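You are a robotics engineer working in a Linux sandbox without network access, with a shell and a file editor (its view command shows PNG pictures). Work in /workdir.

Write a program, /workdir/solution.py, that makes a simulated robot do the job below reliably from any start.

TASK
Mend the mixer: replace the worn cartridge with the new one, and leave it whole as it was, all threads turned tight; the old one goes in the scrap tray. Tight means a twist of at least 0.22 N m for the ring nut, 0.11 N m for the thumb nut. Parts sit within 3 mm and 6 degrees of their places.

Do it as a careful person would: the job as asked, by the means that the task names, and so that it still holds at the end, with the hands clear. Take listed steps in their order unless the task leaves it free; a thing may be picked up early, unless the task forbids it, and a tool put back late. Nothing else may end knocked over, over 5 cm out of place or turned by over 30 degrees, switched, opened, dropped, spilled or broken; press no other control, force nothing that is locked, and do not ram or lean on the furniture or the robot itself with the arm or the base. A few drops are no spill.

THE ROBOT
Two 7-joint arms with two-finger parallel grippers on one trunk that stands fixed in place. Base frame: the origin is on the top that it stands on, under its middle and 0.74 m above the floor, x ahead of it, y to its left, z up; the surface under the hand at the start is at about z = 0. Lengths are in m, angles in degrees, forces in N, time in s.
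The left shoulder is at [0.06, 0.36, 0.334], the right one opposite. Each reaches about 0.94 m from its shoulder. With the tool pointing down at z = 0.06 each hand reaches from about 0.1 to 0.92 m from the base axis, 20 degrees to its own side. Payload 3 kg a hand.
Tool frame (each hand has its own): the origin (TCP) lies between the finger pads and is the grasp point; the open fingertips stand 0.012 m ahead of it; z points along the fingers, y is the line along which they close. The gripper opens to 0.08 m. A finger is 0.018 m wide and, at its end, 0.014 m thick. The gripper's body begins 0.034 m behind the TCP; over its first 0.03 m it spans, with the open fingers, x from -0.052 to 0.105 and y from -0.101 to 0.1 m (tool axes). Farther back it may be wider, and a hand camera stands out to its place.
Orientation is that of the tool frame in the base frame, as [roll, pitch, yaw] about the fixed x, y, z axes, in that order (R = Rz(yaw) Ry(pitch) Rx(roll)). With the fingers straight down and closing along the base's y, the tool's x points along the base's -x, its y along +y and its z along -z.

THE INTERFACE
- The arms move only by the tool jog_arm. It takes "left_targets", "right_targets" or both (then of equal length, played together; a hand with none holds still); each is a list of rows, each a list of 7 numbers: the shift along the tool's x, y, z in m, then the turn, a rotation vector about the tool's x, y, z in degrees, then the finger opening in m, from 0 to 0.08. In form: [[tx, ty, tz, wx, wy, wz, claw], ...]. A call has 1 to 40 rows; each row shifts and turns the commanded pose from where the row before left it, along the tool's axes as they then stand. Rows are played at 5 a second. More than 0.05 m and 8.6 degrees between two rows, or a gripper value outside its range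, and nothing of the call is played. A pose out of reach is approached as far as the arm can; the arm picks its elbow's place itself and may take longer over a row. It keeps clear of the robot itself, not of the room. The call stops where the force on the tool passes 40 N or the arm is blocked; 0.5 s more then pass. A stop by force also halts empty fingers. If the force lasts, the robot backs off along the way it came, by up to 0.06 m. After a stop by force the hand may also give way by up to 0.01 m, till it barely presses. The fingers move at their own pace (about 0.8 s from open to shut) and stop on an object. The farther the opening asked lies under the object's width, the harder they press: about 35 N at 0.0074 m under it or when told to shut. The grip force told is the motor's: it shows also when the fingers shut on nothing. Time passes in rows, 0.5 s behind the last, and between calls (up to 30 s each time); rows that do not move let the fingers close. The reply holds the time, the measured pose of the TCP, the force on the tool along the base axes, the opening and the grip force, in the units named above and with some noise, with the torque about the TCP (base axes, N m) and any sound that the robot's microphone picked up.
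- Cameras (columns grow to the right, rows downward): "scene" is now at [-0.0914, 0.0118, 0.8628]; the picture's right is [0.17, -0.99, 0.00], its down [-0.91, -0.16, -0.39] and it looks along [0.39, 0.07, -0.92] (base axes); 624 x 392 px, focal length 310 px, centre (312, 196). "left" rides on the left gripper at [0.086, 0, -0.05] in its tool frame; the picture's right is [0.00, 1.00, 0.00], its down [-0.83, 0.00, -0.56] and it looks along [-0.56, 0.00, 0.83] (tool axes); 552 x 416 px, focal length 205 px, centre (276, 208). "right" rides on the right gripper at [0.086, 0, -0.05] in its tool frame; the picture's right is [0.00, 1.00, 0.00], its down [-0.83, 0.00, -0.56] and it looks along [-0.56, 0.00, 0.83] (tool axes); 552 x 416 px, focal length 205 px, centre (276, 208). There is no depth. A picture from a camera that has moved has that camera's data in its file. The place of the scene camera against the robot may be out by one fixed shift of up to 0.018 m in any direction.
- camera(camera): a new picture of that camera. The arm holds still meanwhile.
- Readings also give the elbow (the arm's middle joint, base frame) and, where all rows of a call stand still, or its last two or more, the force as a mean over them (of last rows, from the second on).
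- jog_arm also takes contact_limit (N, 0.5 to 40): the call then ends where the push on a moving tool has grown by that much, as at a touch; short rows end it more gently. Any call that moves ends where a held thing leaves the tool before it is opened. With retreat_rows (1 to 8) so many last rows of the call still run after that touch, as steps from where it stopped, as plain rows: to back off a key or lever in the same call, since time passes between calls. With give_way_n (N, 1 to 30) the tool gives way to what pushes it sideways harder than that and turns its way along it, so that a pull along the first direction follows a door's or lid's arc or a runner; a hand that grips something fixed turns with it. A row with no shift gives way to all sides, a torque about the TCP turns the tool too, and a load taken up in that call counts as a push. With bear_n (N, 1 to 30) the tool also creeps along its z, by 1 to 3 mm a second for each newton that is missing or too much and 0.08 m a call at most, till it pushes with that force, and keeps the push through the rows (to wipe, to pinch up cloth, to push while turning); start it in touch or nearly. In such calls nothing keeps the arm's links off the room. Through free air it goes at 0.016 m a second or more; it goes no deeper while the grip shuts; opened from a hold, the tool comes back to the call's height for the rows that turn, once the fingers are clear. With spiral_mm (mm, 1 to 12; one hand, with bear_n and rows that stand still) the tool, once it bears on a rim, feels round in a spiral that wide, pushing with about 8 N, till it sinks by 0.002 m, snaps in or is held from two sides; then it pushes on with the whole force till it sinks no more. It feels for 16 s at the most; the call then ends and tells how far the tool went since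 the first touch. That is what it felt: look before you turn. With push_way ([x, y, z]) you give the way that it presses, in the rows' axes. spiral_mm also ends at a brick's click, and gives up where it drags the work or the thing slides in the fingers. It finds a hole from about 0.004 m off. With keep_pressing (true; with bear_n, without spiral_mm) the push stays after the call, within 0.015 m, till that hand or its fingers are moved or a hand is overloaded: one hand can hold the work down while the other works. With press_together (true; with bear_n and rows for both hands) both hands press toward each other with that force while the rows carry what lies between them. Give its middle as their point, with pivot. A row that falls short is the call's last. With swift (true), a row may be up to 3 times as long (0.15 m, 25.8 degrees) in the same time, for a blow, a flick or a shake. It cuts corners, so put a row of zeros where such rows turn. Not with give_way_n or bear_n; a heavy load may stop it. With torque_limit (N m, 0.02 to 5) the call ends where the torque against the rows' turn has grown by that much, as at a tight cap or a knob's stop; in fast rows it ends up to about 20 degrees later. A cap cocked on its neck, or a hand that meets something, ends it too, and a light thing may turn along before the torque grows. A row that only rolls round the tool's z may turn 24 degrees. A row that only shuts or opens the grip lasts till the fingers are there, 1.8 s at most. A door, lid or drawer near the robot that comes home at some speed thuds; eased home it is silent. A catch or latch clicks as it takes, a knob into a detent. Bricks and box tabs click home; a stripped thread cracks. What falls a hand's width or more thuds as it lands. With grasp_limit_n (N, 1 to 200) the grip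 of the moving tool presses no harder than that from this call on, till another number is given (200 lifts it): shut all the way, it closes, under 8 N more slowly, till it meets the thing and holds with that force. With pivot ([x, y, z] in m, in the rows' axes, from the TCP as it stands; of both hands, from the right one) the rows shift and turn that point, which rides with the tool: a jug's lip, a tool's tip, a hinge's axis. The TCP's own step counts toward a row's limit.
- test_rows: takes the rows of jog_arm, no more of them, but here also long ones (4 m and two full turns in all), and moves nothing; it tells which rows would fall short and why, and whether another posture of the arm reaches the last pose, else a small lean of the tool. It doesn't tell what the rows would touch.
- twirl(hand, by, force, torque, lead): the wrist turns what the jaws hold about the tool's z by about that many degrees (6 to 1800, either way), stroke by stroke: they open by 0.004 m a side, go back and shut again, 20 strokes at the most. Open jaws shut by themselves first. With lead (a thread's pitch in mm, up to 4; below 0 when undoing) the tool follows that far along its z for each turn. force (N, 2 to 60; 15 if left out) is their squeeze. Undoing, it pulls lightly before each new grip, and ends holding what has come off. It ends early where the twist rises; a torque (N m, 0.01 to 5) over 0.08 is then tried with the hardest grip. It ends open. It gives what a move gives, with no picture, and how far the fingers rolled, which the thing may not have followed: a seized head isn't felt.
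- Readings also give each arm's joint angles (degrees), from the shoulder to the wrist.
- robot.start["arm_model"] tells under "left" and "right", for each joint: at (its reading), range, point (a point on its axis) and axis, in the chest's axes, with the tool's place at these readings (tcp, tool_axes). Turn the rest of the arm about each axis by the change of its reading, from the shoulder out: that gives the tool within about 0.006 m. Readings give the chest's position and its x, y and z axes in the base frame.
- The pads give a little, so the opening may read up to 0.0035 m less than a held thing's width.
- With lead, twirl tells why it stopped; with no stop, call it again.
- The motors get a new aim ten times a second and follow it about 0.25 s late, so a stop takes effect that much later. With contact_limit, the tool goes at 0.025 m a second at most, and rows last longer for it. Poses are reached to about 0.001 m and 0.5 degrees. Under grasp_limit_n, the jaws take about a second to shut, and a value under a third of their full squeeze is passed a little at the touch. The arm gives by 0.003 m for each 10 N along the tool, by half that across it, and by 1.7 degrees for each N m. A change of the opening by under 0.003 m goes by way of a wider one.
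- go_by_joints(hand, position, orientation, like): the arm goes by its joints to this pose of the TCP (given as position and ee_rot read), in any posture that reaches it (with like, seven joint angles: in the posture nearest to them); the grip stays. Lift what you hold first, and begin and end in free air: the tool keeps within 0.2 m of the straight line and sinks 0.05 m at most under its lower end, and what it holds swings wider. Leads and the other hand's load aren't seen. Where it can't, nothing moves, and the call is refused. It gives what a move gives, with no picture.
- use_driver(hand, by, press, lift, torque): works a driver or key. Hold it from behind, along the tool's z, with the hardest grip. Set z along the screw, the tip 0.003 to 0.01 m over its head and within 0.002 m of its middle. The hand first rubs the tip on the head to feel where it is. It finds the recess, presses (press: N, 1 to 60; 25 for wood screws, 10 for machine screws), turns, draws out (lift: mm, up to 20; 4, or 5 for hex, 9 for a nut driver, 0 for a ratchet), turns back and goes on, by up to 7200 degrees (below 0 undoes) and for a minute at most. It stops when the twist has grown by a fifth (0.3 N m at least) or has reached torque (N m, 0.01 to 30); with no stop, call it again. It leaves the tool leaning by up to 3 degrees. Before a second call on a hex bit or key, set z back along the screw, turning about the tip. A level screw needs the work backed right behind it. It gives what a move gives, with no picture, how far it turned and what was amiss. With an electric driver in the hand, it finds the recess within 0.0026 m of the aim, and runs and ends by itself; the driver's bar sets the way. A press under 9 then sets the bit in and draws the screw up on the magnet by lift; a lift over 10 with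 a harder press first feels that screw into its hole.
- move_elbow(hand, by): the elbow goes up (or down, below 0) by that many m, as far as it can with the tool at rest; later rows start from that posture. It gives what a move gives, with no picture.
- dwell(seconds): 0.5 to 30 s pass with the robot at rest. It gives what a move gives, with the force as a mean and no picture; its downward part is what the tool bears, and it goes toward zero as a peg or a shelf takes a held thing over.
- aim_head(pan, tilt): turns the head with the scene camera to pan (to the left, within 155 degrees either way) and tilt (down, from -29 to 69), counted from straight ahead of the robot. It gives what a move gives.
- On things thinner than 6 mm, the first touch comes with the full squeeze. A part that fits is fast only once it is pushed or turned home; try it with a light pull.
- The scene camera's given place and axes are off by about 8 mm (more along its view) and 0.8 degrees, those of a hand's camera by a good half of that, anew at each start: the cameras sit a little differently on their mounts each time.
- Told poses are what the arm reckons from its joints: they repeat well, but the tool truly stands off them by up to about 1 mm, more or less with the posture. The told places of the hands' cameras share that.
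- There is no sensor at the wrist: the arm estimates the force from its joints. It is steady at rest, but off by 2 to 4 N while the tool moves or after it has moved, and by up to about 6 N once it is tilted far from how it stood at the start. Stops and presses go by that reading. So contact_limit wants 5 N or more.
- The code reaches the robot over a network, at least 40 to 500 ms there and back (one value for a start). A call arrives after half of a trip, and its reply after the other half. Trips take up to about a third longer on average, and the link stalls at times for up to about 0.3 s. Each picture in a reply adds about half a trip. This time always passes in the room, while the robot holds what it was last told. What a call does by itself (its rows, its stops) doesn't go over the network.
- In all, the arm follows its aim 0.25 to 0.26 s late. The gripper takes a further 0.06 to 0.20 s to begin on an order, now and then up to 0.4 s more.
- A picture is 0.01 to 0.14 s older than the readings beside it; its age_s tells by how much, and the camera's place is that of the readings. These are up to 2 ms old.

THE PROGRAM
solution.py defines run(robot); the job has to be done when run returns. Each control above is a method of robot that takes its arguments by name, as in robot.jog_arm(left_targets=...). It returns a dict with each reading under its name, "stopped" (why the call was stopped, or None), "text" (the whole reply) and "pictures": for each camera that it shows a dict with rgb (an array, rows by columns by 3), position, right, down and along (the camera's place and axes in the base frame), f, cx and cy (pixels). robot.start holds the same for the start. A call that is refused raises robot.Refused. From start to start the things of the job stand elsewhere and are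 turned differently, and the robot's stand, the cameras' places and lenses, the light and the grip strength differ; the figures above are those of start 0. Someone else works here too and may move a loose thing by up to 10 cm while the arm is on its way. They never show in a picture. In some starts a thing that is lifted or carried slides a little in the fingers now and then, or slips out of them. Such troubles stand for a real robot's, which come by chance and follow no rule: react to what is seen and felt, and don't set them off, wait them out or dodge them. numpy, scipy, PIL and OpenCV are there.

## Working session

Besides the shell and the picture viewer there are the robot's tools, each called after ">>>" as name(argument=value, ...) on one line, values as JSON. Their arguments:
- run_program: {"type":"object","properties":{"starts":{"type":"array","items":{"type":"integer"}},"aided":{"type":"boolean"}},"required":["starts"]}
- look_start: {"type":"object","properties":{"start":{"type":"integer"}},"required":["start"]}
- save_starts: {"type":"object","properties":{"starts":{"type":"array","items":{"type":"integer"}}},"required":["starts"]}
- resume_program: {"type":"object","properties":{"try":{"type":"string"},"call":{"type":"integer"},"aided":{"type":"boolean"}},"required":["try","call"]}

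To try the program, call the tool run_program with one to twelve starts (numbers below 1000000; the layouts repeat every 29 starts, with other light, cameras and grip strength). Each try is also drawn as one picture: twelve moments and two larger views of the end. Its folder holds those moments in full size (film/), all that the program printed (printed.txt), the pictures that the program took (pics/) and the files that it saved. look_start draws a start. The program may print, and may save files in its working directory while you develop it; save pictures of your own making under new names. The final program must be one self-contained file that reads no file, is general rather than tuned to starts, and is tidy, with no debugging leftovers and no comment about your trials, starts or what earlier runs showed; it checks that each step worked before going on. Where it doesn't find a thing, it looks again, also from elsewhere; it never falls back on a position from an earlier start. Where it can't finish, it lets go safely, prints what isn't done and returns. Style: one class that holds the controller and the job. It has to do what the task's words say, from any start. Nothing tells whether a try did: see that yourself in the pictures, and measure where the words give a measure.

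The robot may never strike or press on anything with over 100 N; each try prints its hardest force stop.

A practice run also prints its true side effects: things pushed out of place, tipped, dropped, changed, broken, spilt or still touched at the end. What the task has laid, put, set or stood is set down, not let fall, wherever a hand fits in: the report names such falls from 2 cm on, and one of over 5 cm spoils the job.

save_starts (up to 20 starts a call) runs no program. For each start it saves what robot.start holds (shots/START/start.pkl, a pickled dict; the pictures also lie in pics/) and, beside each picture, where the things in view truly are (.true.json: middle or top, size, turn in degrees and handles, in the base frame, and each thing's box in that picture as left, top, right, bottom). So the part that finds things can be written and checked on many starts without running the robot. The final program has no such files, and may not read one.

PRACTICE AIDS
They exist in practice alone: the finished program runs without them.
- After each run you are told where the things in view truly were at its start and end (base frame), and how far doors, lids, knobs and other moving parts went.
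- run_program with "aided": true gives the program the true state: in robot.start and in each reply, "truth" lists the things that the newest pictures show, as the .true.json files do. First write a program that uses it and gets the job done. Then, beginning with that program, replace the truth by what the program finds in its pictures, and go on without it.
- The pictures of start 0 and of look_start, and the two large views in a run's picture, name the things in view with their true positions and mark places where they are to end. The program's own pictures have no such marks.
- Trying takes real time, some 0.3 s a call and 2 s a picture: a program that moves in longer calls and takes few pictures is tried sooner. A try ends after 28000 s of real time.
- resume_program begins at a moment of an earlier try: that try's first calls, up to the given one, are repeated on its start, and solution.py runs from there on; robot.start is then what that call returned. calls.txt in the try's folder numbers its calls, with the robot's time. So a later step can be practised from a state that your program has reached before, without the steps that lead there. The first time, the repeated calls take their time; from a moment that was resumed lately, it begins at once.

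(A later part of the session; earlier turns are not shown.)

```bash
cd /workdir/dev && cat job1.py job2.py
```

```text
# For each part: the height of its foot when seated, its width, and how far above its foot it is held.
SEAT = {NUT: 0.165, HANDLE: 0.143, DOME: 0.105, RING: 0.1075, WORN: 0.094, NEW: 0.094}
WIDTH = {NUT: 0.0245, HANDLE: 0.0425, DOME: 0.047, RING: 0.04, WORN: 0.008, NEW: 0.008}
HOLD = {NUT: 0.0145, HANDLE: 0.0145, DOME: 0.0355, RING: 0.028, WORN: 0.056, NEW: 0.056}
# Where a part that has fallen is pinched: the point, the axes of the part along which the fingers may close,
# and how many degrees askew it may lie, for closing turns it straight.
PINCHES = {NUT: [(0.008 * Z, Z, 16), (0.008 * Z, X + Y, 16)],
           DOME: [(0.017 * Z - 0.013 * X, Z, 16), (0.017 * Z, X + Y, 16)],
           RING: [(0.012 * Z - 0.01 * X, Z, 16), (0.012 * Z, X + Y, 16)],
           HANDLE: [(0.011 * Z, Z, 16), (0.011 * Z, X + Y, 16), (0.012 * Z - 0.055 * X, Y, 16)]}
PINCHES[WORN] = PINCHES[NEW] = [(0.01 * Z, X + Y, 31), (0.024 * Z, X + Y, 31), (0.058 * Z, X + Y, 46),
                                (0.067 * Z, X + Y, 31)]
# The lean from which a part that is let go still falls back on its foot.
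TIPPING = {NUT: 38, HANDLE: 66, DOME: 33, RING: 38, WORN: 12, NEW: 12}
# For each thread: its pitch in mm, the squeeze, and the twist that it is turned to. Each takes three turns.
THREADS = {NUT: (1.0, 20, 0.22), RING: (1.5, 25, 0.36)}
# The parts that snap on, each with the height of its top face when seated.
CATCHES = {DOME: 0.1402, HANDLE: 0.1651}
# The score from which a thing counts as found.
SURE = {NUT: 0.4, HANDLE: 0.33, DOME: 0.34, RING: 0.3, WORN: 0.2, NEW: 0.2, TRAY: 0.45}
STEM_TOP, SOCKET_TOP = 0.173, 0.117
SLACKS = (0.022, 0.009)  # how much wider than a part the fingers open: in the open, and where room is short
LOWEST = 0.1402  # with the TCP any lower, the palm meets the cartridge's stem
CRUISE, CEILING = 0.097, 0.45  # the hand travels above any loose thing, and goes over nothing higher than that
SHOULDER, MIDWAY = np.array([[0.06, -0.36, 0], [0.4, -0.08, 0]])
CAMERA, GAZE = np.array([[0.086, 0, -0.05], [-0.47, 0, 0.88]])  # GAZE: the middle of its view clear of the fingers
WALL = 0.42  # the wall stands so far behind the mixer
TILTS = (0, -15, 15, -30, 30, 50)  # those with which the hand can still reach the table
MARGINS = np.array([0, 0.003, 0.007, 0.014, 0.025])
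CELL, CORNER, CELLS = 0.0025, np.array([-0.2, -0.8]), (480, 640)
GROUND = CORNER + CELL * (np.dstack(np.indices(CELLS)) + 0.5)
# Pillars (x, y to both sides, radius, height) that stand for the head's post and the arms' bases.
ROBOT = ((0, 0, 0.055, 0.13), (-0.04, 0, 0.05, 1), (0.06, 0.36, 0.08, 1), (-0.02, 0.36, 0.085, 0.14),
         (0.02, 0.31, 0.055, 0.02))
PILLARS = [np.array([radius * spin(Z, angle)[:, 0] + [x, side * y, z] for angle in range(0, 360, 20)
                     for z in np.linspace(0, min(height, 0.3), 8)])
           for x, y, radius, height in ROBOT for side in (-1, 1)]
OVERVIEW = np.array([[0.3, -0.1, 0.36, 0, 0], [0.3, 0.1, 0.36, 0, 0], [0.22, 0.05, 0.36, 180, 0],
                     [0.42, 0.15, 0.36, 180, 0], [0.4, -0.1, 0.36, 90, 0], [0.22, 0.15, 0.36, 0, 0]])
TRIES = 6
TROUBLES = (RuntimeError, LookupError, ValueError, cv2.error)  # a fit to an odd picture can fail in its numbers, too
HEAD = np.vstack([moved(SHAPES[name], p=SEAT[name] * Z) for name in (HANDLE, NUT)])
MIXER = np.vstack([HEAD, SHAPES[PLATE], SHAPES[SPOUT]])


def box(xs, ys, zs, pitch=0.01):
    """Points on the faces of a box."""
    grid = lattice(*(np.linspace(a, b, int(abs(b - a) / pitch) + 2) for a, b in (xs, ys, zs)))
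    return grid[((grid == grid.min(0)) | (grid == grid.max(0))).any(1)]


PALM = np.vstack([box((-0.032, 0.032), (-0.101, 0.101), (-0.034, -0.1)),
                  box((-0.053, 0.06), (-0.045, 0.045), (-0.045, -0.1)),
                  box((0.06, 0.105), (-0.045, 0.045), (-0.055, -0.1)),
                  box((-0.05, 0.05), (-0.05, 0.05), (-0.1, -0.26), 0.02)])
FINGER = np.vstack([box((-0.009, 0.009), (0, 0.014), (0.012, -0.01), 0.005),
                    box((-0.011, 0.011), (0.005, 0.032), (-0.01, -0.034))])
WRIST = box((-0.06, 0.06), (-0.06, 0.06), (-0.07, -0.06), 0.02)


# A pose of the hand is (x, y, z, yaw, tilt). At yaw 0 its camera is on the side of -x; tilt raises the camera.
def frame(pose):
    return spin(Z, pose[3]) @ np.diag([-1, 1, -1]) @ spin(Y, pose[4])


def raised(pose, by):
    return np.add(pose, [0, 0, by, 0, 0])


def fingers(opening):
    return [(FINGER + opening / 2 * Y) * [1, side, 1] for side in (-1, 1)]


def wrapped(degrees):
    return (degrees + 180) % 360 - 180


def heading(vector):
    return np.degrees(np.arctan2(vector[1], vector[0]))


def lean(R):
    return np.degrees(np.arccos(np.clip(R[2, 2], -1, 1)))


def apart(a, b):
    return np.hypot(a[0] - b[0], a[1] - b[1])


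def windings(place, yaws):
    """Those yaws, give or take a full turn, that the wrist can take at this place."""
    return [yaw + turn for yaw in yaws for turn in (-360, 0, 360) if -95 < yaw + turn - heading(place - SHOULDER) < 185]


def strain(pose):
    """How far the wrist is outside the ring round the shoulder in which the arm moves freely."""
    return max(abs(apart(pose[:3] - 0.21 * frame(pose)[:, 2], SHOULDER) - 0.53) - 0.2, 0)


def cells(points):
    return tuple(np.clip((points[:, :2] - CORNER) / CELL, 0, np.subtract(CELLS, 1)).astype(int).T)


def points(name, R, p):
    return SHAPES[name][SHAPES[name][:, 12] != DULL, :3] @ R.T + p


def middle(name, R, p):
    return points(name, R, p).mean(0)


def settled(name, R):
    """The lean at which a part comes to rest that is let go turned by R: 0, 90 or 180."""
    if name == HANDLE and abs(R[2, 1]) < 0.7:
        return 180 * int(lean(R) > (TIPPING[name] if R[2, 0] < 0 else 25))  # it is not to come down on its lever
    return 90 * int(lean(R) > TIPPING[name]) + 90 * int(lean(R) > 180 - TIPPING[name])


def landings(name, grip):
    """The tilts with which a part that is held so can be set down, best first: (cost, tilt, the part's last lean)."""
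    cloud, hand, found = points(name, *grip)[::3], np.vstack([PALM, FINGER]), []
    for tilt in range(-30, 91, 5):
        R = frame([0, 0, 0, 0, tilt])
        if (cloud @ R[2]).min() < (hand @ R[2]).min() + 0.005:
            last = settled(name, R @ grip[0])
            cost = (name != WORN) * last / 90 + abs(lean(R @ grip[0]) - last) / 200 + abs(tilt) / 400
            found.append((cost, tilt, last))
    return sorted(found)


def rests(name):
    """The ways in which a thing can lie on the table."""
    if name in (TRAY, LEAFLET):
        return [spin(Z, yaw) for yaw in (range(0, 180, 8) if name == TRAY else range(-40, 41, 2))]
    if name == HANDLE:
        sides = [LEVEL, spin(X, 180), spin(Y, -6) @ spin(X, 90), spin(Y, -6) @ spin(X, -90)]
        return [spin(Z, yaw) @ side for side in sides for yaw in range(0, 360, 10)]
    lying = [spin(Z, yaw) @ spin(Y, 90) for yaw in range(0, 360, 15)]
    return [LEVEL] + lying + [spin(X, 180)] * (name not in (WORN, NEW))


def leanings(name):
    """The ways in which a part can lie with one side up on another thing."""
    return [R @ spin(axis, angle) for R in rests(name) for axis in (X, Y) for angle in (-20, 20)
            if abs(R[2] @ axis) < 0.5]


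class Mender:
    """Replaces the mixer's cartridge with the right arm. A step that fails raises RuntimeError and is tried again."""

    def __init__(self, robot):
        self.robot, self.now = robot, robot.start
        self.claw = self.opening = 0.08  # the opening now asked for, and the one that frees the part at hand
        self.mount = np.zeros(7)  # correction to the told place of the hand's camera
        self.axis, self.yaw = None, 0.0  # where the mixer stands
        self.things = {}  # name: (R, p) of all that is not in the hand
        self.unsure = set()  # things whose pose is only a guess
        self.misses = []  # places where the thing now sought was looked or felt for in vain
        self.shoves = []  # places toward which it has been pushed
        self.held, self.grip, self.gap = None, None, 0.0  # the part in the hand, its (R, p) in the tool's frame
        self.bumps = []  # places where it came to bear too early as it was set down
        self.fixed = np.zeros(CELLS, np.float32)
        self.relief = None
        self.heard = ''  # the sounds since a part that snaps on was last put on
        self.fallen = set()  # parts that slipped out of the fingers and have not been taken up since

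    # The arm

    def call(self, control, **arguments):
        """Works a control and returns why it stopped, or ''."""
        try:
            self.now = getattr(self.robot, control)(**arguments)
        except self.robot.Refused as refusal:
            raise RuntimeError(f'{control} was refused: {refusal}')
        stop = self.now['stopped'] or ('it fell short' if 'out of reach' in self.now['text'] else '')
        self.heard += str(self.now.get('heard') or '')
        if self.held and ('left the tool' in stop or self.now['right_finger_gap'] < self.gap / 2):
            name = self.forget()
            self.things[name] = LEVEL, self.tool()[1] * [1, 1, 0]
            self.unsure.add(name)
            self.fallen.add(name)
            self.call('dwell', seconds=2)
            raise RuntimeError(f'the {name} slipped out of the fingers')
        return stop

    def tool(self):
        R = Rotation.from_euler('xyz', self.now['right_ee_rot'], degrees=True).as_matrix()
        return R, np.array(self.now['right_position'])

    def pose(self):
        R, p = self.tool()
        rough = heading(p - SHOULDER) - self.now['right_joint angles'][6]
        return np.r_[p, rough + wrapped(heading(R[:, 1]) - 90 - rough), np.degrees(np.arctan2(R[2, 0], -R[2, 2]))]

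    def rows(self, way, step=0.03, swing=8):
        (R, p), rows = self.tool(), []
        for pose in way:
            shift, turn = pose[:3] - p, Rotation.from_matrix(R.T @ frame(pose)).as_rotvec(degrees=True)
            count = int(max(np.linalg.norm(shift) / step, np.linalg.norm(turn) / swing)) + 1
            rows += [np.r_[spin(turn, -i / count) @ R.T @ shift, turn] / count for i in range(count)]
            R, p = frame(pose), pose[:3]
        return rows

    def targets(self, rows):
        return [[*map(float, row), self.claw] for row in rows]

    def play(self, rows, **limits):
        for first in range(0, len(rows), 40):
            stop = self.call('jog_arm', right_targets=self.targets(rows[first:first + 40]), **limits)
            if stop:
                return stop
        return ''

    def jaws(self, opening):
        self.claw = float(opening)
        self.play([np.zeros(6)])

    def rise(self, to, step=0.03, **limits):
        """Moves straight up or down to that height and returns why it stopped, or ''."""
        R, p = self.tool()
        count = int(abs(to - p[2]) / step) + 1
        return self.play([np.r_[R[2] * (to - p[2]) / count, 0, 0, 0]] * count, **limits)

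    def follow(self, way):
        """Goes through free air along these poses and trims the hand onto the last."""
        still = [np.zeros(6)] * 2
        stop = self.play(self.rows(way) + still)
        for _ in range(2):
            error = np.sum(self.rows(way[-1:]), 0)
            if stop or np.abs(error[:3]).max() < 0.0005 and np.abs(error[3:]).max() < 0.4:
                break
            stop = self.play([0.8 * row for row in self.rows(way[-1:])] + still[1:])
        if stop or np.linalg.norm(self.tool()[1] - way[-1][:3]) > 0.004:
            raise RuntimeError(f'the hand did not arrive: {stop or "it is off its aim"}')

    def reaches(self, way):
        way = way[::-(len(way) // 38 + 1)][::-1]
        try:
            reply = self.robot.test_rows(right_targets=self.targets(self.rows(way, 4, 180)))
        except self.robot.Refused:
            return False
        return 'every row is in reach' in reply['text']

    # The room

    def chart(self, things, *clouds):
        """Maps the heights of the things and of any further points, widened by each of the margins."""
        heights = np.zeros(CELLS, np.float32)
        cloud = np.vstack([points(name, *pose) for name, pose in things.items()] + list(clouds))
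        np.maximum.at(heights, cells(cloud), cloud[:, 2])
        heights = np.maximum(cv2.morphologyEx(heights, cv2.MORPH_CLOSE, np.ones((9, 9))), self.fixed)
        self.relief = []
        for margin in MARGINS:
            disc = cv2.getStructuringElement(cv2.MORPH_ELLIPSE, (2 * round(margin / CELL) + 1,) * 2)
            self.relief.append(cv2.dilate(heights + np.minimum(heights / 5, float(margin)), disc))
        self.relief = np.array(self.relief)

    def others(self, name):
        return {other: pose for other, pose in self.things.items() if other != name}

    def wall_off(self, where, height):
        self.fixed[where] = np.maximum(self.fixed[where], height)

    def floor(self, places):
        """The height of the table, plate or tray under the places; NaN where nothing can lie."""
        heights = self.relief[0][cells(places)]
        return np.where((self.fixed[cells(places)] > 0) | (places[:, 0] < 0), np.nan, heights * (heights < 0.015))

    def outline(self, opening):
        """Points on the hand and its load, in the tool's frame."""
        return np.vstack([PALM, *fingers(opening)] + ([points(self.held, *self.grip)[::3]] if self.held else []))

    def sunk(self, pose, outline):
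        """How far the hand in this pose would have to rise to clear the chart, for each of the margins."""
        R, p = frame(pose), pose[:3]
        inward = unit(R[:, :2] @ R[:, :2].T @ unit((SHOULDER - p) * [1, 1, 0]))
        cloud = np.vstack([outline @ R.T, WRIST + 0.088 * inward - 0.21 * R[:, 2]]) + p
        return (self.relief[(slice(None), *cells(cloud))] - cloud[:, 2]).max(1)

    def clearance(self, pose, outline):
        return MARGINS[self.sunk(pose, outline) <= 0].max(initial=0)

    def route(self, stops, cruise):
        """Poses that lead through the stops, rising over what is in the way; None if that is too high."""
        line = [self.pose()]
        for stop in stops:
            change = stop - line[-1]
            count = int(max(np.hypot(*change[:2]) / 0.028, np.hypot(*change[3:]) / 7.8)) + 1
            line += list(np.linspace(line[-1], stop, count + 1)[1:])
        outline = self.outline(max(self.claw, self.now['right_finger_gap']))
        need = np.array([np.maximum(pose[2] + self.sunk(pose, outline) + 0.014, cruise) for pose in line])
        if need[1:, 0].max() > CEILING:
            return None
        need = np.where(need < CEILING, need, cruise).max(1)
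        need = np.maximum(need[:-1], need[1:])
        climb = np.maximum.accumulate(np.r_[line[0][2], need])
        descent = np.maximum.accumulate(np.r_[line[-1][2], need[::-1]])
        way = [line[0]]
        for a, b, level in zip(line, line[1:], np.minimum(climb[1:], descent[:0:-1])):
            way += [raised(a, level - a[2])] * int(abs(level - way[-1][2]) > 1e-4) + [raised(b, level - b[2])]
        return way[1:] + [line[-1]]

    def approach(self, goals, short=0.0):
        """Goes to that much above the first of the goals that is in reach, and returns its number, or None."""
        self.chart(self.things)
        failed = []
        for number, goal in enumerate(goals):
            if failed.count(tuple(goal[3:])) > 1 or len(failed) > 40:
                continue
            above = raised(goal, short)
            detour = [np.r_[MIDWAY, self.pose()[3:]], np.r_[MIDWAY, goal[3:]]]
            for stops, cruise in (([above], CRUISE), ([above], 0.05), (detour + [above], CRUISE)):
                way = self.route(stops, cruise)
                if way and self.reaches(way + [goal]):
                    self.follow(way)
                    return number
            failed.append(tuple(goal[3:]))
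        return None

    def travel(self, goals, short=0.0):
        number = self.approach(goals, short)
        if number is None:
            raise RuntimeError('the hand finds no way there')
        return goals[number]

    # The eye

    def look(self):
        picture = self.robot.camera(camera='right')['pictures']['right']
        R, p = self.tool()
        hand = fingers(self.now['right_finger_gap']) + ([points(self.held, *self.grip)] if self.held else [])
        return {**remounted(analyse(picture), self.mount), 'hand': [piece @ R.T + p for piece in hand]}

    def uncluttered(self, view, name):
        known = {other: points(other, *pose) for other, pose in self.others(name).items() if other not in self.unsure}
        outlines = [known.pop(flat) for flat in (PLATE, TRAY) if flat in known]
        wall = box((WALL, WALL), (-1, 1), (0, 0.1), 0.05) + self.axis
        return masked(view, [wall, *view['hand'], *PILLARS, *known.values()], outlines)

    def hidden(self, eye, point):
        ray = np.linspace(eye, point, 80)[:-2]
        return (self.relief[0][cells(ray)] > ray[:, 2] + 0.002).any()

    def look_at(self, name, point, height, yaw, earlier=()):
        """Looks down at the point from about that height and yaw, where nothing hides it, unlike the earlier views."""
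        self.chart(self.others(name))
        distance = apart(point, SHOULDER)
        place = point + unit((point - SHOULDER) * [1, 1, 0]) * (np.clip(distance, 0.38, 0.74) - distance)
        outline, stands = self.outline(self.claw), []
        yaws = windings(place, self.yaw + np.arange(0, 360, 30))
        for turn, (back, tilt) in itertools.product(yaws, ((0, 0), (0.06, 0), (0, -20), (0.1, -20))):
            pose = np.r_[place[:2] - back * spin(Z, turn)[:2, 0], height, turn, tilt]
            pose = raised(pose, max(self.sunk(pose, outline)[-1] + 0.014, 0))
            eye = pose[:3] + frame(pose) @ CAMERA
            askew = max(0.91 - unit(point - eye) @ frame(pose) @ GAZE, 0)
            effort = abs(wrapped(turn - yaw)) / 1000 + back + pose[2] - tilt / 300 + 5 * strain(pose)
            again = any(np.linalg.norm(view['eye'] - eye) < 0.05 for view in earlier)
            stands.append((effort + 3 * askew + self.hidden(eye, point) + again, pose))
        self.approach([pose for _, pose in sorted(stands, key=lambda stand: stand[0]) if pose[2] < CEILING])
        return self.look()

    def on_mixer(self, p):
        return apart(p, self.axis) < 0.02 and p[2] > 0.06

    def worth(self, name, hit):
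        """The score of a hit, scaled so that 1 counts as found; on the mixer much of a part is hidden."""
        return hit[0] / SURE[name] * (1.3 if self.on_mixer(hit[2]) else 1)

    def promise(self, name, hit):
        """The worth of a hit, less for each time that the thing was missed there."""
        return self.worth(name, hit) * 0.7 ** sum(apart(middle(name, *hit[1:]), place) < 0.03 for place in self.misses)

    def miss(self, name):
        self.unsure.add(name)
        self.misses.append(middle(name, *self.things[name]))

    def sighting(self, name, view):
        return refine([view], SHAPES[name], *self.things[name], 0.005, turns=[Z] * (name in (HANDLE, TRAY)))

    def glimpsed(self, name, view):
        return self.worth(name, self.sighting(name, view)) > 0.6

    def recheck(self, name, view, worth=0.7):
        """Whether the thing shows where it is thought to be; its pose is then corrected."""
        hit = self.sighting(name, view)
        if self.worth(name, hit) > worth:
            self.things[name] = hit[1:]
        return self.worth(name, hit) > worth

    def refresh(self, view):
        """Follows the loose things that someone has moved; returns whether there was one."""
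        self.chart(self.things)
        changed = False
        for name, (R, p) in list(self.things.items()):
            top = np.r_[middle(name, R, p)[:2], points(name, R, p)[:, 2].max()]
            if name not in SURE or name in self.unsure or self.on_mixer(p) or lean(R) > 8:
                continue
            if not shows(view, top) or self.hidden(view['eye'], top) or self.glimpsed(name, view):
                continue
            level = [T for T in rests(name) if lean(T) < 1]
            hits = search(self.uncluttered(view, name), SHAPES[name], level, top, 0.12, self.floor)
            if hits and self.worth(name, hits[0]) > 0.9:
                self.things[name], changed = hits[0][1:], True
        return changed

    def candidates(self, name, view, centre, reach, ways=rests):
        """Poses in which the thing may show, on the table or on the mixer: best first."""
        self.chart(self.others(name))
        hits = search(self.uncluttered(view, name), SHAPES[name], ways(name), centre, reach, self.floor, keep=12)
        if name in SEAT and apart(centre, self.axis) < reach and shows(view, self.axis + 0.14 * Z):
            places = self.axis + np.arange(SEAT[name], 0.18, 0.002)[:, None] * Z
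            _, R, p = ranked(sweep(view, SHAPES[name], R, places) for R in rests(name) if lean(R) < 1)[0]
            hits.append(refine([view], SHAPES[name], R, p, 0.003, LEVEL, LEVEL))
        return sorted(hits, key=lambda hit: apart(middle(name, *hit[1:]), centre) - self.promise(name, hit))

    def grounded(self, name, R, p):
        """The pose laid flat on what is under it, if it is nearly so; else just kept out of the table."""
        T = spin(Z, heading(R[:, 0])) @ spin(X, 180 * (lean(R) > 90))
        q = middle(name, R, p) - middle(name, T, 0)
        gap = points(name, T, q)[:, 2].min() - self.floor(q[None])[0]
        if lean(T.T @ R) < 11 and abs(gap) < 0.005:
            return T, q - gap * Z
        return R, p - min(points(name, R, p)[:, 2].min(), 0) * Z

    def examine(self, name, R, p):
        """Looks closely and returns whether two views agree that the thing is there; its pose is then noted."""
        self.things[name], centre, mounted = (R, p), middle(name, R, p), self.on_mixer(p)
        views, hits = [], []
        for turn in (0, 120, 120):
            view = self.look_at(name, centre, 0.21 if name == TRAY or mounted else 0.11, self.pose()[3] + turn, views)
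            for ways in (rests, leanings)[:1 + (name in SEAT)]:
                found = self.candidates(name, view, centre, 0.03, ways)
                hits += [hit for hit in found if self.on_mixer(hit[2]) == mounted][:3]
            views.append(view if mounted else self.uncluttered(view, name))
            fits = [refine([other, views[-1]], SHAPES[name], *hit[1:], 0.004, LEVEL, LEVEL, 8)
                    for other in views[:-1] for hit in hits]
            fits = [fit for fit in fits if self.worth(name, fit) > 1]
            if fits:
                break
        else:
            self.miss(name)
            return False
        self.things[name] = refine(views, SHAPES[name], *self.grounded(name, *ranked(fits)[0][1:]), 0.003)[1:]
        self.unsure.discard(name)
        return True

    def locate(self, name):
        """Finds a thing where it was, else round there, else anywhere on the table."""
        guess, yaw = middle(name, *self.things[name]) + 0.01 * Z, self.pose()[3]
        looks = [(guess, 0.22, 0, 0.16), (guess, 0.26, 180, 0.24)]
        table = sorted(lattice((0.12, 0.38, 0.62), (-0.5, -0.2, 0.1, 0.4), [0.02]), key=lambda q: apart(q, guess))
        looks += [(place, 0.3, turn, 0.22) for turn in (0, 150) for place in table]
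        for centre, height, turn, reach in looks:
            view = self.look_at(name, centre, height, yaw + turn)
            if name not in self.unsure and self.recheck(name, view):
                self.refresh(view)
                return
            self.unsure.add(name)
            for hit in self.candidates(name, view, centre, reach):
                if self.promise(name, hit) > 0.75 and self.examine(name, *hit[1:]):
                    return
        self.misses = []
        raise RuntimeError(f'the {name} is nowhere to be seen')

    def find_mixer(self, view):
        """Poses of the whole mixer under each thing that looks like its thumb nut."""
        near = lattice((-0.004, 0, 0.004), (-0.004, 0, 0.004), [-SEAT[NUT]])
        shape, hits = MIXER[MIXER[:, 12] != CHROME], []
        nuts = search(view, SHAPES[NUT], [LEVEL], 0.35 * X, 0.4, lambda places: np.full(len(places), SEAT[NUT]), 5)
        for _, _, p in nuts:
            _, R, p = ranked(sweep(view, shape, spin(Z, yaw), p + near) for yaw in range(0, 360, 6))[0]
            hits.append(refine([view], shape, R, p, 0.006, turns=[Z], swing=3))
        return hits

    def find(self, name, views, centre, reach):
        """The pose of a thing that the views agree on most, with its score in the best of them."""
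        self.chart(self.others(name))
        shape, found = SHAPES[name], []
        hits = [hit for view in views for hit in search(view, shape, rests(name), centre, reach, self.floor, 5)[:2]]
        for _, R, p in hits:
            scores = [refine([view], shape, R, p, 0.008)[0] for view in views if shows(view, middle(name, R, p))]
            found.append((sum(scores), max(scores, default=0), R, p))
        return ranked(found)[0][1:] if found else (0, LEVEL, centre)

    def place_mixer(self, axis, yaw):
        """Notes where the mixer stands, and charts the wall behind it and the robot."""
        self.axis, self.yaw = np.r_[axis[:2], 0], yaw
        for name in (PLATE, BODY, SPOUT, WORN, RING, DOME, HANDLE, NUT):
            self.things[name] = spin(Z, yaw), self.axis + SEAT.get(name, 0) * Z
        self.fixed[:] = GROUND[..., 0] > self.axis[0] + WALL
        for x, y, radius, height in ROBOT:
            self.wall_off(np.hypot(GROUND[..., 0] - x, np.abs(GROUND[..., 1]) - y) < radius, height)

    def place_leaflet(self, views):
        """Fixes the leaflet's pose, and charts the stand behind it."""
        for reach in (0.05, 0.4):
            score, R, p = self.find(LEAFLET, views, self.things[LEAFLET][1], reach)
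            if score > 0.38:
                break
        if score < 0.22:
            raise RuntimeError('the leaflet is nowhere to be seen')
        views = [view for view in views if shows(view, middle(LEAFLET, R, p))]
        _, R, p = refine(views, SHAPES[LEAFLET], R, p, 0.025, turns=[Z], swing=2)
        self.things[LEAFLET] = R, p
        self.wall_off((np.abs((GROUND - p[:2]) @ R[:2, :2] - [0.2, 0]) < [0.16, 0.215]).all(2), 0.27)

    def calibrate(self, views):
        """Finds the mixer's axis and the camera's true mount together, from views all round the mixer."""
        targets = ((HEAD, np.array([[0, 0.015, 0.17], [0, -0.015, 0.17], [-0.03, 0, 0.165], [0.01, 0, 0.175]]), 1.0),
                   (SHAPES[PLATE], lattice((-0.04, 0.04), (-0.05, 0.05), [0.012]), 0.7))

        def errors(x, marks):
            misses = [weight * (project(remounted(view, x[:7]), corners @ spin(Z, x[9]).T + [*x[7:9], 0]) - pixels)
                      for view, corners, pixels, weight in marks]
            return np.r_[np.ravel(misses), x[:7] / np.repeat([0.01, 0.02], [3, 4])]

        x = np.r_[np.zeros(7), self.axis[:2], self.yaw]
        for span in (0.02, 0.005, 0.002, 0.002):
            marks = []
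            for view, (shape, corners, weight) in itertools.product(views, targets):
                trial, edges = remounted(view, x[:7]), shape[shape[:, 12] < PLAIN]
                score, R, p = refine([trial], edges, spin(Z, x[9]), np.r_[x[7:9], 0], span, turns=[Z], swing=1.5)
                if score > 0.2:
                    marks.append((view, corners, project(trial, corners @ R.T + p), weight))
            x = least_squares(errors, x, loss='cauchy', f_scale=0.7, x_scale=[0.01] * 9 + [0.6], args=(marks,)).x
        if len(marks) < 9 or np.median(np.abs(errors(x, marks))) > 0.6:
            raise RuntimeError('the views of the mixer do not agree')
        self.mount = x[:7]
        self.place_mixer(x[7:9], x[9])

    def survey(self):
        """Finds the mixer, the leaflet behind it, the tray and the new cartridge."""
        self.mount, views, hits = np.zeros(7), [], []
        self.rise(0.36)
        for stand in OVERVIEW:
            self.follow(list(np.linspace(self.pose(), stand, 4)[1:]))
            views.append(self.look())
            hits = ranked(hits + self.find_mixer(views[-1]))
            if len(views) >= 3 and hits and hits[0][0] > 0.22:
                break
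        if not hits:
            raise RuntimeError('the mixer is nowhere to be seen')
        self.place_mixer(hits[0][2], heading(hits[0][1][:, 0]))
        self.things[LEAFLET] = self.find(LEAFLET, views, self.axis + 0.24 * X, 0.28)[1:]
        for turn, height in ((180, 0.27), (180, 0.21), (90, 0.21), (0, 0.21), (0, 0.27)):
            views.append(self.look_at(None, self.axis + 0.19 * Z, height, self.yaw + turn))
        self.calibrate(views)
        views = [remounted(view, self.mount) for view in views]
        self.place_leaflet(views)
        for name in (TRAY, NEW):
            overview = [self.uncluttered(view, name) for view in views[:4]]
            self.things[name] = self.find(name, overview, 0.35 * X, 0.44)[1:]
            self.locate(name)
```

```bash
cd /workdir/dev && cat job3.py
```

```text
    # The hand

    def close_on(self, name, grip, width, tolerance=0.003):
        self.jaws(0)
        self.gap = self.now['right_finger_gap']
        if abs(self.gap - width) > tolerance:
            self.miss(name)
            raise RuntimeError(f'the fingers did not meet the {name}')
        del self.things[name]
        self.held, self.grip, self.misses, self.shoves, self.bumps = name, grip, [], [], []

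    def load(self):
        """The pose of the part in the hand."""
        R, p = self.tool()
        return R @ self.grip[0], p + R @ self.grip[1]

    def forget(self):
        """Notes that the part is no longer in the hand, and returns its name."""
        name, self.things[self.held], self.held = self.held, self.load(), None
        return name

    def open_for(self, width, slack=SLACKS[0]):
        self.opening = width + slack
        self.jaws(self.opening)

    def feel_down(self, to, force, beyond=0.0):
        """Lowers the hand gently to that height, or so much beyond it, and returns how far above it it came to bear."""
        for _ in range(2):
            self.rise(to - beyond, 0.0015 if beyond else 0.0025, contact_limit=force)
            if self.tool()[1][2] < to + 0.003:
                break
        return self.tool()[1][2] - to

    def reach_for(self, name, pose):
        """Lowers the open hand round the part."""
        if self.feel_down(pose[2], 8) > 0.004:
            self.unsure.add(name)
            raise RuntimeError(f'something is in the way of the {name}')
        if not self.now['stopped']:
            self.follow([pose])

    def holds(self, name):
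        """Ways to take a loose part: (pose, the part's pose once the fingers are shut, whether it is fit for use)."""
        R, p = self.things[name]
        along = heading(R[:, 0] if name == HANDLE else R[:, 2])
        for yaw in windings(p, (along, along + 180) if name == HANDLE else range(0, 360, 10)) * int(lean(R) < 6):
            yield np.r_[p + HOLD[name] * R[:, 2], yaw, 0], (R, p), True
        for (point, axes, skew), yaw in itertools.product(PINCHES[name], windings(p, along + np.arange(0, 360, 15))):
            closing = spin(Z, yaw)[:, 1] @ R
            askew = np.degrees(np.arccos(min(np.linalg.norm(closing * axes), 1)))
            T, centre = R @ spin(unit(np.cross(closing * axes, closing)), askew), p + R @ point
            for tilt in TILTS * int(askew < skew):
                pose = np.r_[centre - 0.006 * frame([0, 0, 0, yaw, tilt])[:, 2], yaw, tilt]
                yield pose, (T, centre - T @ point), False

    def overlap(self, cloud):
        """The share of the points that lie inside something low."""
        heights = self.relief[0][cells(cloud)]
        return np.mean((heights > cloud[:, 2] + 0.002) & (heights < 0.06))

    def grips(self, name, righting):
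        """The holds for which there is room, best first; with righting, only those that bring the part nearer upright.

        Each is (pose, opening, grip, the width between the shut fingers, whether the part is fit for use)."""
        self.chart(self.others(name))
        cloud, found = points(name, *self.things[name]), []
        for pose, straight, ready in self.holds(name):
            R, turned = frame(pose), points(name, *straight)
            before, after = ((piece - pose[:3]) @ R for piece in (cloud, turned))
            wide, y = (piece[(np.abs(piece[:, 0]) < 0.012) & (piece[:, 2] < 0.013), 1] for piece in (before, after))
            width, span = (WIDTH[name],) * 2 if ready else (np.ptp(y), 2 * np.abs(wide).max())
            jammed = self.overlap(turned) > self.overlap(cloud) + 0.1
            if jammed or before[:, 2].min() < -0.03 or abs(y.min() + y.max()) > 0.004:
                continue
            for slack in SLACKS:
                swept = [finger for gap in np.arange(width, span + slack, 0.02) for finger in fingers(gap)]
                outline = np.vstack([self.outline(span + slack), *swept])
                lift = max(self.sunk(pose, outline)[1] + 0.002, 0)
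                if lift > 0.005 or span + slack > 0.08:
                    continue
                goal = raised(pose, lift)
                grip = R.T @ straight[0], R.T @ (straight[1] - goal[:3])
                cost, _, last = (-1, 0, 0) if ready else min(landings(name, grip), default=(9, 0, 180))
                if not righting or last < settled(name, self.things[name][0]):
                    cost += 2 * strain(goal) + abs(pose[4]) / 500 + abs(pose[3] - self.yaw) / 1e4
                    cost += 4 * np.abs(turned - cloud).max() + 10 * lift - 4 * self.clearance(goal, outline) - 5 * slack
                    found.append((cost, goal, span + slack, grip, width, ready))
        return [way[1:] for way in sorted(found, key=lambda way: way[0])]

    def crowding(self, places):
        """How unfit the places are for a part: far from the arm's best reach, near low things or near tall ones."""
        low, tall = (CELL * cv2.distanceTransform(np.uint8(self.relief[0] < height), cv2.DIST_L2, 5)[cells(places)]
                     for height in (0.008, 0.05))
        off = np.abs(apart(places.T, SHOULDER) - 0.48)
        return np.maximum(0.3 * off, 2 * off - 0.36) - np.minimum(low, 0.12) - np.minimum(tall, 0.15) / 2

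    def lanes(self, name):
        """For each direction in which a loose part can slide: the direction, and (length, cost) for each length."""
        R, p = self.things[name]
        centre, cloud = middle(name, R, p), points(name, R, p)[::5]
        core = np.vstack([centre + (cloud - centre) * share for share in (0.3, 0.7)])
        ways, lengths = [spin(Z, angle)[:, 0] for angle in range(0, 360, 15)], np.arange(0.03, 0.1, 0.02)
        ends = np.array([[centre + length * way for length in lengths] for way in ways])
        self.chart({other: pose for other, pose in self.others(name).items() if other != SPOUT})
        step = cloud[:, 2].min() + 0.005
        free = [[self.relief[0][cells(core + end - centre)].max() < step for end in row] for row in ends]
        self.chart(self.others(name))
        costs = self.crowding(ends.reshape(-1, 3)).reshape(len(ways), -1) + 0.1 * lengths
        costs += 0.03 * sum(apart(ends.T, place).T < 0.015 for place in self.shoves)
        for way, cost, clear in zip(ways, costs, np.cumprod(free, 1)):
            # Along its axis a lying part does not roll, and a handle that stands on its edge topples.
            cost -= (0.2 if name == HANDLE else 0.02) * (abs(way @ R[:, 2]) - way @ R[:, 2] / 2 * (name == HANDLE))
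            yield way, list(zip(lengths, cost))[:clear.sum()]

    def pushes(self, name):
        """Ways to push a loose part toward the open with shut fingers, best first: (pose, shift, the part's goal)."""
        R, p = self.things[name]
        cloud = points(name, R, p)
        foot, top = cloud[:, 2].min(), cloud[:, 2].max()
        levels = [top - 0.009] if name == HANDLE and settled(name, R) == 90 else [foot + 0.004, foot + 0.016]
        outline, footprint, found = self.outline(0), cKDTree(cloud[:, :2]), []
        for (way, lane), level in itertools.product(self.lanes(name), levels):
            met = cloud[cloud[:, 2] > min(level + 0.003, top - 0.003)]
            centre = met.mean(0)
            met = met[np.abs((met - centre) @ np.cross(Z, way)) < 0.012]
            lever = ((centre - met) @ way).max(initial=0)  # a push from far behind the middle slews the part round
            for yaw, tilt in itertools.product(windings(p, range(0, 360, 15)) * (len(met) > 0), TILTS):
                pose = np.r_[centre[:2], level, yaw, tilt]
                hand = outline @ frame(pose).T
                pose[:3] -= np.r_[0.012 * frame(pose)[:2, 2], hand[:, 2].min()]
                palm, tips = (piece[piece[:, 2] + pose[2] < top + 0.004] for piece in np.split(hand, [len(PALM)]))
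                if not len(tips):
                    continue
                pose[:3] += ((met @ way).min() - ((tips + pose[:3]) @ way).max() - 0.006) * way
                cramped = self.sunk(pose, outline) > -0.002
                if cramped[0] or (footprint.query(palm[:, :2] + pose[:2])[0] < 0.012).any():
                    continue
                for length, cost in lane:
                    shift = np.r_[(length + 0.006) * way, 0, 0]
                    cramped |= self.sunk(pose + shift, outline) > -0.002
                    if cramped[0]:
                        break
                    cost += strain(pose) + level + lever + abs(tilt) / 5000 + 0.1 * cramped[1]
                    found.append((cost, pose, shift, middle(name, R, p) + length * way))
        return [way[1:] for way in sorted(found, key=lambda way: way[0])]

    def shove(self, name):
        self.jaws(0)
        ways = self.pushes(name)
        number = self.approach([way[0] for way in ways], 0.05)
        if number is None:
            self.miss(name)
            raise RuntimeError(f'the {name} lies out of reach')
        pose, shift, goal = ways[number]
        self.shoves.append(goal)
        if self.feel_down(pose[2], 6) < 0.004:
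            self.play(self.rows([pose + shift], 0.005), contact_limit=10)
            self.play(self.rows([self.pose() - 0.004 * unit(shift)]))
        self.rise(pose[2] + 0.05)
        self.open_for(WIDTH[name])
        self.unsure.add(name)
        self.locate(name)

    def pick(self, name, righting=False):
        """Takes a loose part up and returns whether it is then fit for use; where there is no room, shoves it first."""
        self.open_for(WIDTH[name])
        for shoves in range(5):
            ways, (R, p) = self.grips(name, righting and not shoves), self.things[name]
            short = max(points(name, R, p)[:, 2].max() - HOLD[name] + 0.035, 0.045)
            number = self.approach([way[0] for way in ways], short)
            if number is not None:
                break
            self.shove(name)
        else:
            raise RuntimeError(f'there is no room to take the {name}')
        pose, opening, grip, width, ready = ways[number]
        if ready and not self.recheck(name, self.look(), 1):
            self.miss(name)
            raise RuntimeError(f'the {name} is no longer where it was')
        T, q = self.things[name]
        pose = np.r_[q + T @ R.T @ (pose[:3] - p), pose[3] + heading((T @ R.T)[:, 0]), pose[4]]
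        self.open_for(opening, 0)
        self.follow([raised(pose, short)])
        self.reach_for(name, pose)
        self.close_on(name, grip, width, 0.003 if ready else 0.005)
        self.draw_out()
        self.rise(pose[2] + 0.04)
        return ready

    def draw_out(self):
        """Draws the held part out sideways from under anything that overhangs it."""
        self.chart(self.things)
        pose, outline = raised(self.pose(), 0.016), self.outline(self.gap)
        for length, angle in itertools.product(np.arange(0, 0.1, 0.01), range(0, 360, 15)):
            goal = pose + np.r_[length * spin(Z, angle)[:, 0], 0, 0]
            if self.sunk(goal, outline)[1] < 0.035:
                if length:
                    self.play(self.rows([pose, goal], 0.01), contact_limit=12)
                return

    def parking(self):
        """Open places on the table, each with its cost: away from the mixer, and from the other things' ways to it."""
        self.chart(self.things, points(WORN, *self.things[TRAY]))
        places = lattice(np.arange(0.24, 0.62, 0.03), np.arange(-0.42, 0.1, 0.03), [0])
        places = places[(np.abs(apart(places.T, SHOULDER) - 0.53) < 0.17) & (places[:, 1] > self.axis[1] - 0.58)]
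        far = apart(places.T, self.axis)
        costs = self.crowding(places) + 0.1 * far + 0.6 * np.maximum(0.25 - far, 0)
        for p in (p for name, (_, p) in self.things.items() if name in SURE and not self.on_mixer(p)):
            aside = np.abs(np.cross(places - self.axis, p - self.axis)[:, 2]) / np.maximum(far, apart(p, self.axis))
            costs += 0.3 * np.maximum(0.09 - aside, 0)
        return sorted(zip(costs, places), key=lambda spot: spot[0])[:50]

    def awkwardness(self, pose):
        """How hard it will be to take the held part again and right it, if it is laid down from this pose."""
        R, p = frame(pose) @ self.grip[0], pose[:3] + frame(pose) @ self.grip[1]
        yaw = heading(R[:, 0] if self.held == HANDLE else -R[:, 2])
        again = np.r_[(p + R @ PINCHES[self.held][-1][0])[:2], 0.02, yaw, min(TILTS)]
        return abs(wrapped(yaw - heading(p - SHOULDER) - 45)) / 1000 + strain(again) - 8 * self.clearance(again, PALM)

    def spots(self):
        """Poses in which to set the held part down, best first: the worn cartridge in the tray, others on the table."""
        name, now, tilts = self.held, self.pose(), landings(self.held, self.grip)
        tilts = tilts[:2] + [way for way in tilts[2:] if way[1] % 15 == 0 and abs(way[1] - now[4]) < 16]
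        if name == WORN:
            self.chart(self.things)
            R, p = self.things[TRAY]
            offsets = itertools.product((-0.03, -0.015, 0, 0.015, 0.03), repeat=2)
            places = [(0.5 * np.hypot(x, y), p + R @ [x, y, 0.005]) for x, y in offsets]
        else:
            places = self.parking()
        outline, found = self.outline(self.gap + SLACKS[0]), []
        for (cost, place), (upset, tilt, last) in itertools.product(places, tilts):
            cost += sum(10 * max(0.07 - apart(place, bump), 0) for bump in self.bumps)
            height = place[2] + 0.001 - (outline @ frame([0, 0, 0, 0, tilt])[2]).min()
            for yaw in windings(place, range(0, 360, 30)):
                pose = np.r_[place[:2], height, yaw, tilt]
                room, effort = self.clearance(pose, outline), 2 * strain(pose) + abs(yaw - now[3]) / 1e4
                if last and name != WORN:
                    effort += self.awkwardness(pose)
                found += [(cost + upset + effort - 4 * room, pose)] * int(room > 0)
        return [pose for _, pose in sorted(found, key=lambda spot: spot[0])]

    def set_down(self):
        name = self.held
        for _ in range(4):
            if name == WORN and TRAY in self.unsure:
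                self.locate(TRAY)
            pose = self.travel(self.spots(), 0.045)
            view = self.look()
            if name == WORN and not self.glimpsed(TRAY, view):
                self.unsure.add(TRAY)
            elif not self.refresh(view):
                break
        self.feel_down(pose[2] + 0.012, 8)
        # A part that bears too early at a second place as well has slid down in the fingers.
        if self.feel_down(pose[2], 5, 0.01) > 0.009 and not self.bumps:
            self.bumps.append(pose)
            raise RuntimeError(f'something is in the way under the {name}')
        R, p = self.things[self.forget()]
        self.rise(self.tool()[1][2] + 0.001)
        self.open_for(min(self.gap, 0.08 - SLACKS[0]))
        self.rise(pose[2] + 0.045)
        self.follow([raised(pose, 0.045)])
        self.things[name] = spin(Z, heading(R[:, 0])), np.r_[p[:2], 0.004 * (name == WORN)]
        if lean(R) > 6 or not self.recheck(name, self.look()):
            self.unsure.add(name)
            self.locate(name)

    # The mixer

    def over_mixer(self, height, yaw):
        return [np.r_[self.axis[:2], height, turn, 0] for turn in windings(self.axis, (yaw, yaw + 180))]

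    def twirl(self, **arguments):
        stop = self.call('twirl', hand='right', **arguments)
        self.claw = 0.0 if 'still held' in stop else min(self.now['right_finger_gap'], 0.08)
        return stop

    def take_off(self, name):
        R, p = self.things[name]
        self.open_for(WIDTH[name])
        height = max(p[2] + HOLD[name], LOWEST)
        goals = self.over_mixer(height, heading(R[:, 0]) if name == HANDLE else self.yaw)
        pose = self.travel(goals, 0.21 - height)
        self.follow([raised(pose, 0.008)])
        self.reach_for(name, pose)
        for _ in range(3 if name in THREADS else 0):
            if 'come off' in self.twirl(by=-840, force=30, lead=-THREADS[name][0]):
                break
            self.open_for(WIDTH[name])
            self.follow([np.r_[pose[:3], self.pose()[3:]]])
        self.close_on(name, (self.tool()[0].T @ spin(Z, heading(R[:, 0])), HOLD[name] * Z), WIDTH[name])
        top = SOCKET_TOP if name in (WORN, NEW) else STEM_TOP
        if (self.rise(self.tool()[1][2] + 0.008, 0.002, contact_limit=12 if name in THREADS else 35)
                or self.rise(top + HOLD[name] + 0.018, 0.01)):
            self.miss(self.forget())
            raise RuntimeError(f'the {name} does not come off')

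    def put_on(self, name):
        """Lowers the held part onto the mixer until it is home, or rests on the start of its thread."""
        top = SOCKET_TOP if name == NEW else STEM_TOP
        goals = self.over_mixer(top + self.grip[1][2] + 0.012, self.yaw)
        if name == HANDLE:
            turn = heading(self.load()[0][:, 0]) - self.pose()[3]
            goals = [goal for goal in goals if abs(wrapped(goal[3] + turn - self.yaw)) < 90]
        pose = self.travel(goals)
        score, R, p = self.height_fit(name, self.look(), *self.load())
        if score < 0.12:
            raise RuntimeError(f'the {name} does not sit right in the fingers')
        home = self.tool()[1][2] - p[2] + SEAT[name] + (0.003 * THREADS[name][0] if name in THREADS else 0)
        if name == HANDLE:
            self.follow([pose + [0, 0, 0, wrapped(self.yaw - heading(R[:, 0])), 0]])
        if name in CATCHES:
            self.heard = ''
        for slack in (0.0025, 0.0035, 0.0035, 0.0035):
            self.rise(home - 0.004, 0.003, contact_limit=7)
            if self.tool()[1][2] < home + slack or name in CATCHES and self.caught():
                break
            self.play([np.zeros(6)] * 5, bear_n=10, spiral_mm=3)
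        else:
            raise RuntimeError(f'the {name} does not go home')
        if name not in THREADS:
            self.rise(self.tool()[1][2] - 0.004, 0.002)
        self.things[self.forget()] = spin(Z, self.yaw), self.axis + SEAT[name] * Z

    def caught(self):
        """Whether a catch was heard to take, and not to give since."""
        return self.heard.rfind('snap') > self.heard.rfind('pop')

    def press_home(self, name):
        """Pushes the part into its catch with the fingertips, since letting go of it can spring it loose."""
        above = np.r_[self.axis[:2], CATCHES[name] + 0.019, self.pose()[3], 0]
        self.follow([above])
        self.jaws(0.02)
        for _ in range(3):
            self.feel_down(above[2] - 0.007, 7, 0.005)
            self.rise(self.tool()[1][2] - 0.004, 0.002)
            self.follow([above])
            if self.caught():
                return
        raise RuntimeError(f'the {name} does not snap home')

    def tighten(self, name):
        """Runs the nut down its thread, then turns it in slow strokes until it has withstood the twist three times."""
        pitch, force, torque = THREADS[name]
        start = np.r_[self.axis[:2], max(SEAT[name] + HOLD[name], LOWEST), heading(self.axis - SHOULDER) + 45, 0]
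        if name == RING:
            self.open_for(WIDTH[name])
            self.rise(LOWEST + 0.003 * pitch)
        self.twirl(by=900, force=force, torque=torque, lead=pitch)
        turned, withstood = self.now['fingers rolled'], 0
        for _ in range(24):
            self.open_for(WIDTH[name])
            self.follow([(self.pose() + start) / 2, start])  # the way back can be more than half a turn
            self.jaws(0)
            withstood += 'torque grew' in self.play([[0, 0, 0, 0, 0, 2]] * 40, torque_limit=torque)
            turned += start[3] - self.pose()[3]
            if withstood == 3:
                break
        if withstood < 3 or turned < 900:
            raise RuntimeError(f'the {name} does not run home and get tight')

    def height_fit(self, name, view, R, p):
        return refine([view], SHAPES[name], R, p, 0.007, [view['axes'][:, 0], Z], [Z] * (name == HANDLE), 8)

    def seated(self, name):
        """Whether the part shows in its place on the mixer, from one side or another."""
        R, p = spin(Z, self.yaw), self.axis + SEAT[name] * Z
        least = 0.22 if name == HANDLE else 0.17  # from above, the spout looks much like the lever
        for turn in (0, 90, 180):
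            score, T, q = self.height_fit(name, self.look_at(None, self.axis + 0.19 * Z, 0.21, self.yaw + turn), R, p)
            if score > least and -0.005 < q[2] - p[2] < 0.0028 and abs(heading((T @ R.T)[:, 0])) < 4:
                return True
        return False

    # The job

    def in_tray(self):
        R, p = self.things[TRAY]
        return (np.abs((points(WORN, *self.things[WORN]) - p) @ R) < [0.062, 0.072, 0.09]).all()

    def remove(self, name):
        if name in self.unsure:
            self.locate(name)
        if self.on_mixer(self.things[name][1]):
            if name == WORN:
                self.locate(TRAY)
            self.take_off(name)
            self.set_down()

    def scrap(self):
        for name in (TRAY, WORN):
            self.locate(name)
        if WORN in self.fallen or not self.in_tray():
            self.fallen.discard(WORN)
            self.pick(WORN)
            self.set_down()
        if not self.in_tray():
            raise RuntimeError('the worn cartridge is not in the tray')

    def fetch(self, name):
        """Takes the part upright into the hand; one that lies otherwise is first turned over or brought nearer."""
        self.locate(name)
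        righting = False
        for _ in range(6):
            R, p = self.things[name]
            if self.on_mixer(p):
                return self.take_off(name)
            if self.pick(name, righting):
                return None
            self.set_down()
            righting = settled(name, self.things[name][0]) >= max(settled(name, R), 90)
        raise RuntimeError(f'the {name} does not stay upright')

    def install(self, name):
        self.fetch(name)
        self.put_on(name)
        self.unsure.add(name)
        if name in THREADS:
            self.tighten(name)
        self.open_for(WIDTH[name])
        if name in CATCHES:
            self.press_home(name)
        if not self.seated(name):
            raise RuntimeError(f'the {name} is not in its place')
        self.unsure.discard(name)

    def review(self, mend):
        """Checks that the handle has not come loose under the thumb nut; returns the steps that mend it if it has."""
        if self.caught() and self.seated(HANDLE):
            return []
        if not mend:
            raise RuntimeError('the handle is not in its place')
        self.unsure.add(HANDLE)
        return [*self.exchange([NUT], [HANDLE, NUT]), ('check the handle', self.review, False)]

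    def exchange(self, off, on):
        return ([(f'take off the {name}', self.remove, name) for name in off]
                + [(f'fit the {name}', self.install, name) for name in on])

    def free_hand(self):
        """Sets down what the hand holds, or lets go of what it has met."""
        if self.held:
            self.set_down()
        else:
            self.jaws(max(self.opening, self.claw))

    def insist(self, step, *arguments):
        self.misses, self.shoves = [], []
        for attempt in range(TRIES):
            try:
                if attempt:
                    self.free_hand()
                return step(*arguments)
            except TROUBLES as trouble:
                print(f'Trouble: {trouble}.')
        raise RuntimeError(f'{TRIES} attempts failed')

    def stow_left_arm(self):
        aside = [0.36, 0.56, 0.52]
        self.call('go_by_joints', hand='left', position=aside, orientation=[180, 0, 180],
                  like=[0, -30, -35, 125, -20, 85, -25])
        if apart(self.now['left_position'], aside) > 0.05:
            raise RuntimeError('the left arm did not get out of the way')

    def withdraw(self):
        """Leaves the hand empty and well above the work."""
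        try:
            self.free_hand()
            if self.axis is not None:
                self.travel(self.over_mixer(0.34, self.yaw))
        except TROUBLES as trouble:
            print(f'Trouble: {trouble}.')
            if self.held:
                self.forget()
                self.rise(0, 0.005, contact_limit=6)
            self.jaws(self.opening)
            self.rise(0.34)

    def run(self):
        steps = [('clear the left arm', self.stow_left_arm), ('find the things', self.survey),
                 *self.exchange([NUT, HANDLE, DOME, RING, WORN], [NEW, RING, DOME, HANDLE, NUT]),
                 ('check the handle', self.review, True), ('leave the worn cartridge in the tray', self.scrap)]
        try:
            while steps:
                steps[:1] = self.insist(*steps[0][1:]) or []
            print('The mixer is mended.')
        except TROUBLES as trouble:
            print(f'Giving up: {trouble}. Not done: {"; ".join(step[0] for step in steps)}.')
        self.withdraw()


def run(robot):
    Mender(robot).run()
```

```bash
cd /workdir/dev && cp final.py bak/final_065.py && cmp final.py ../solution.py && echo same
```

```text
same
```

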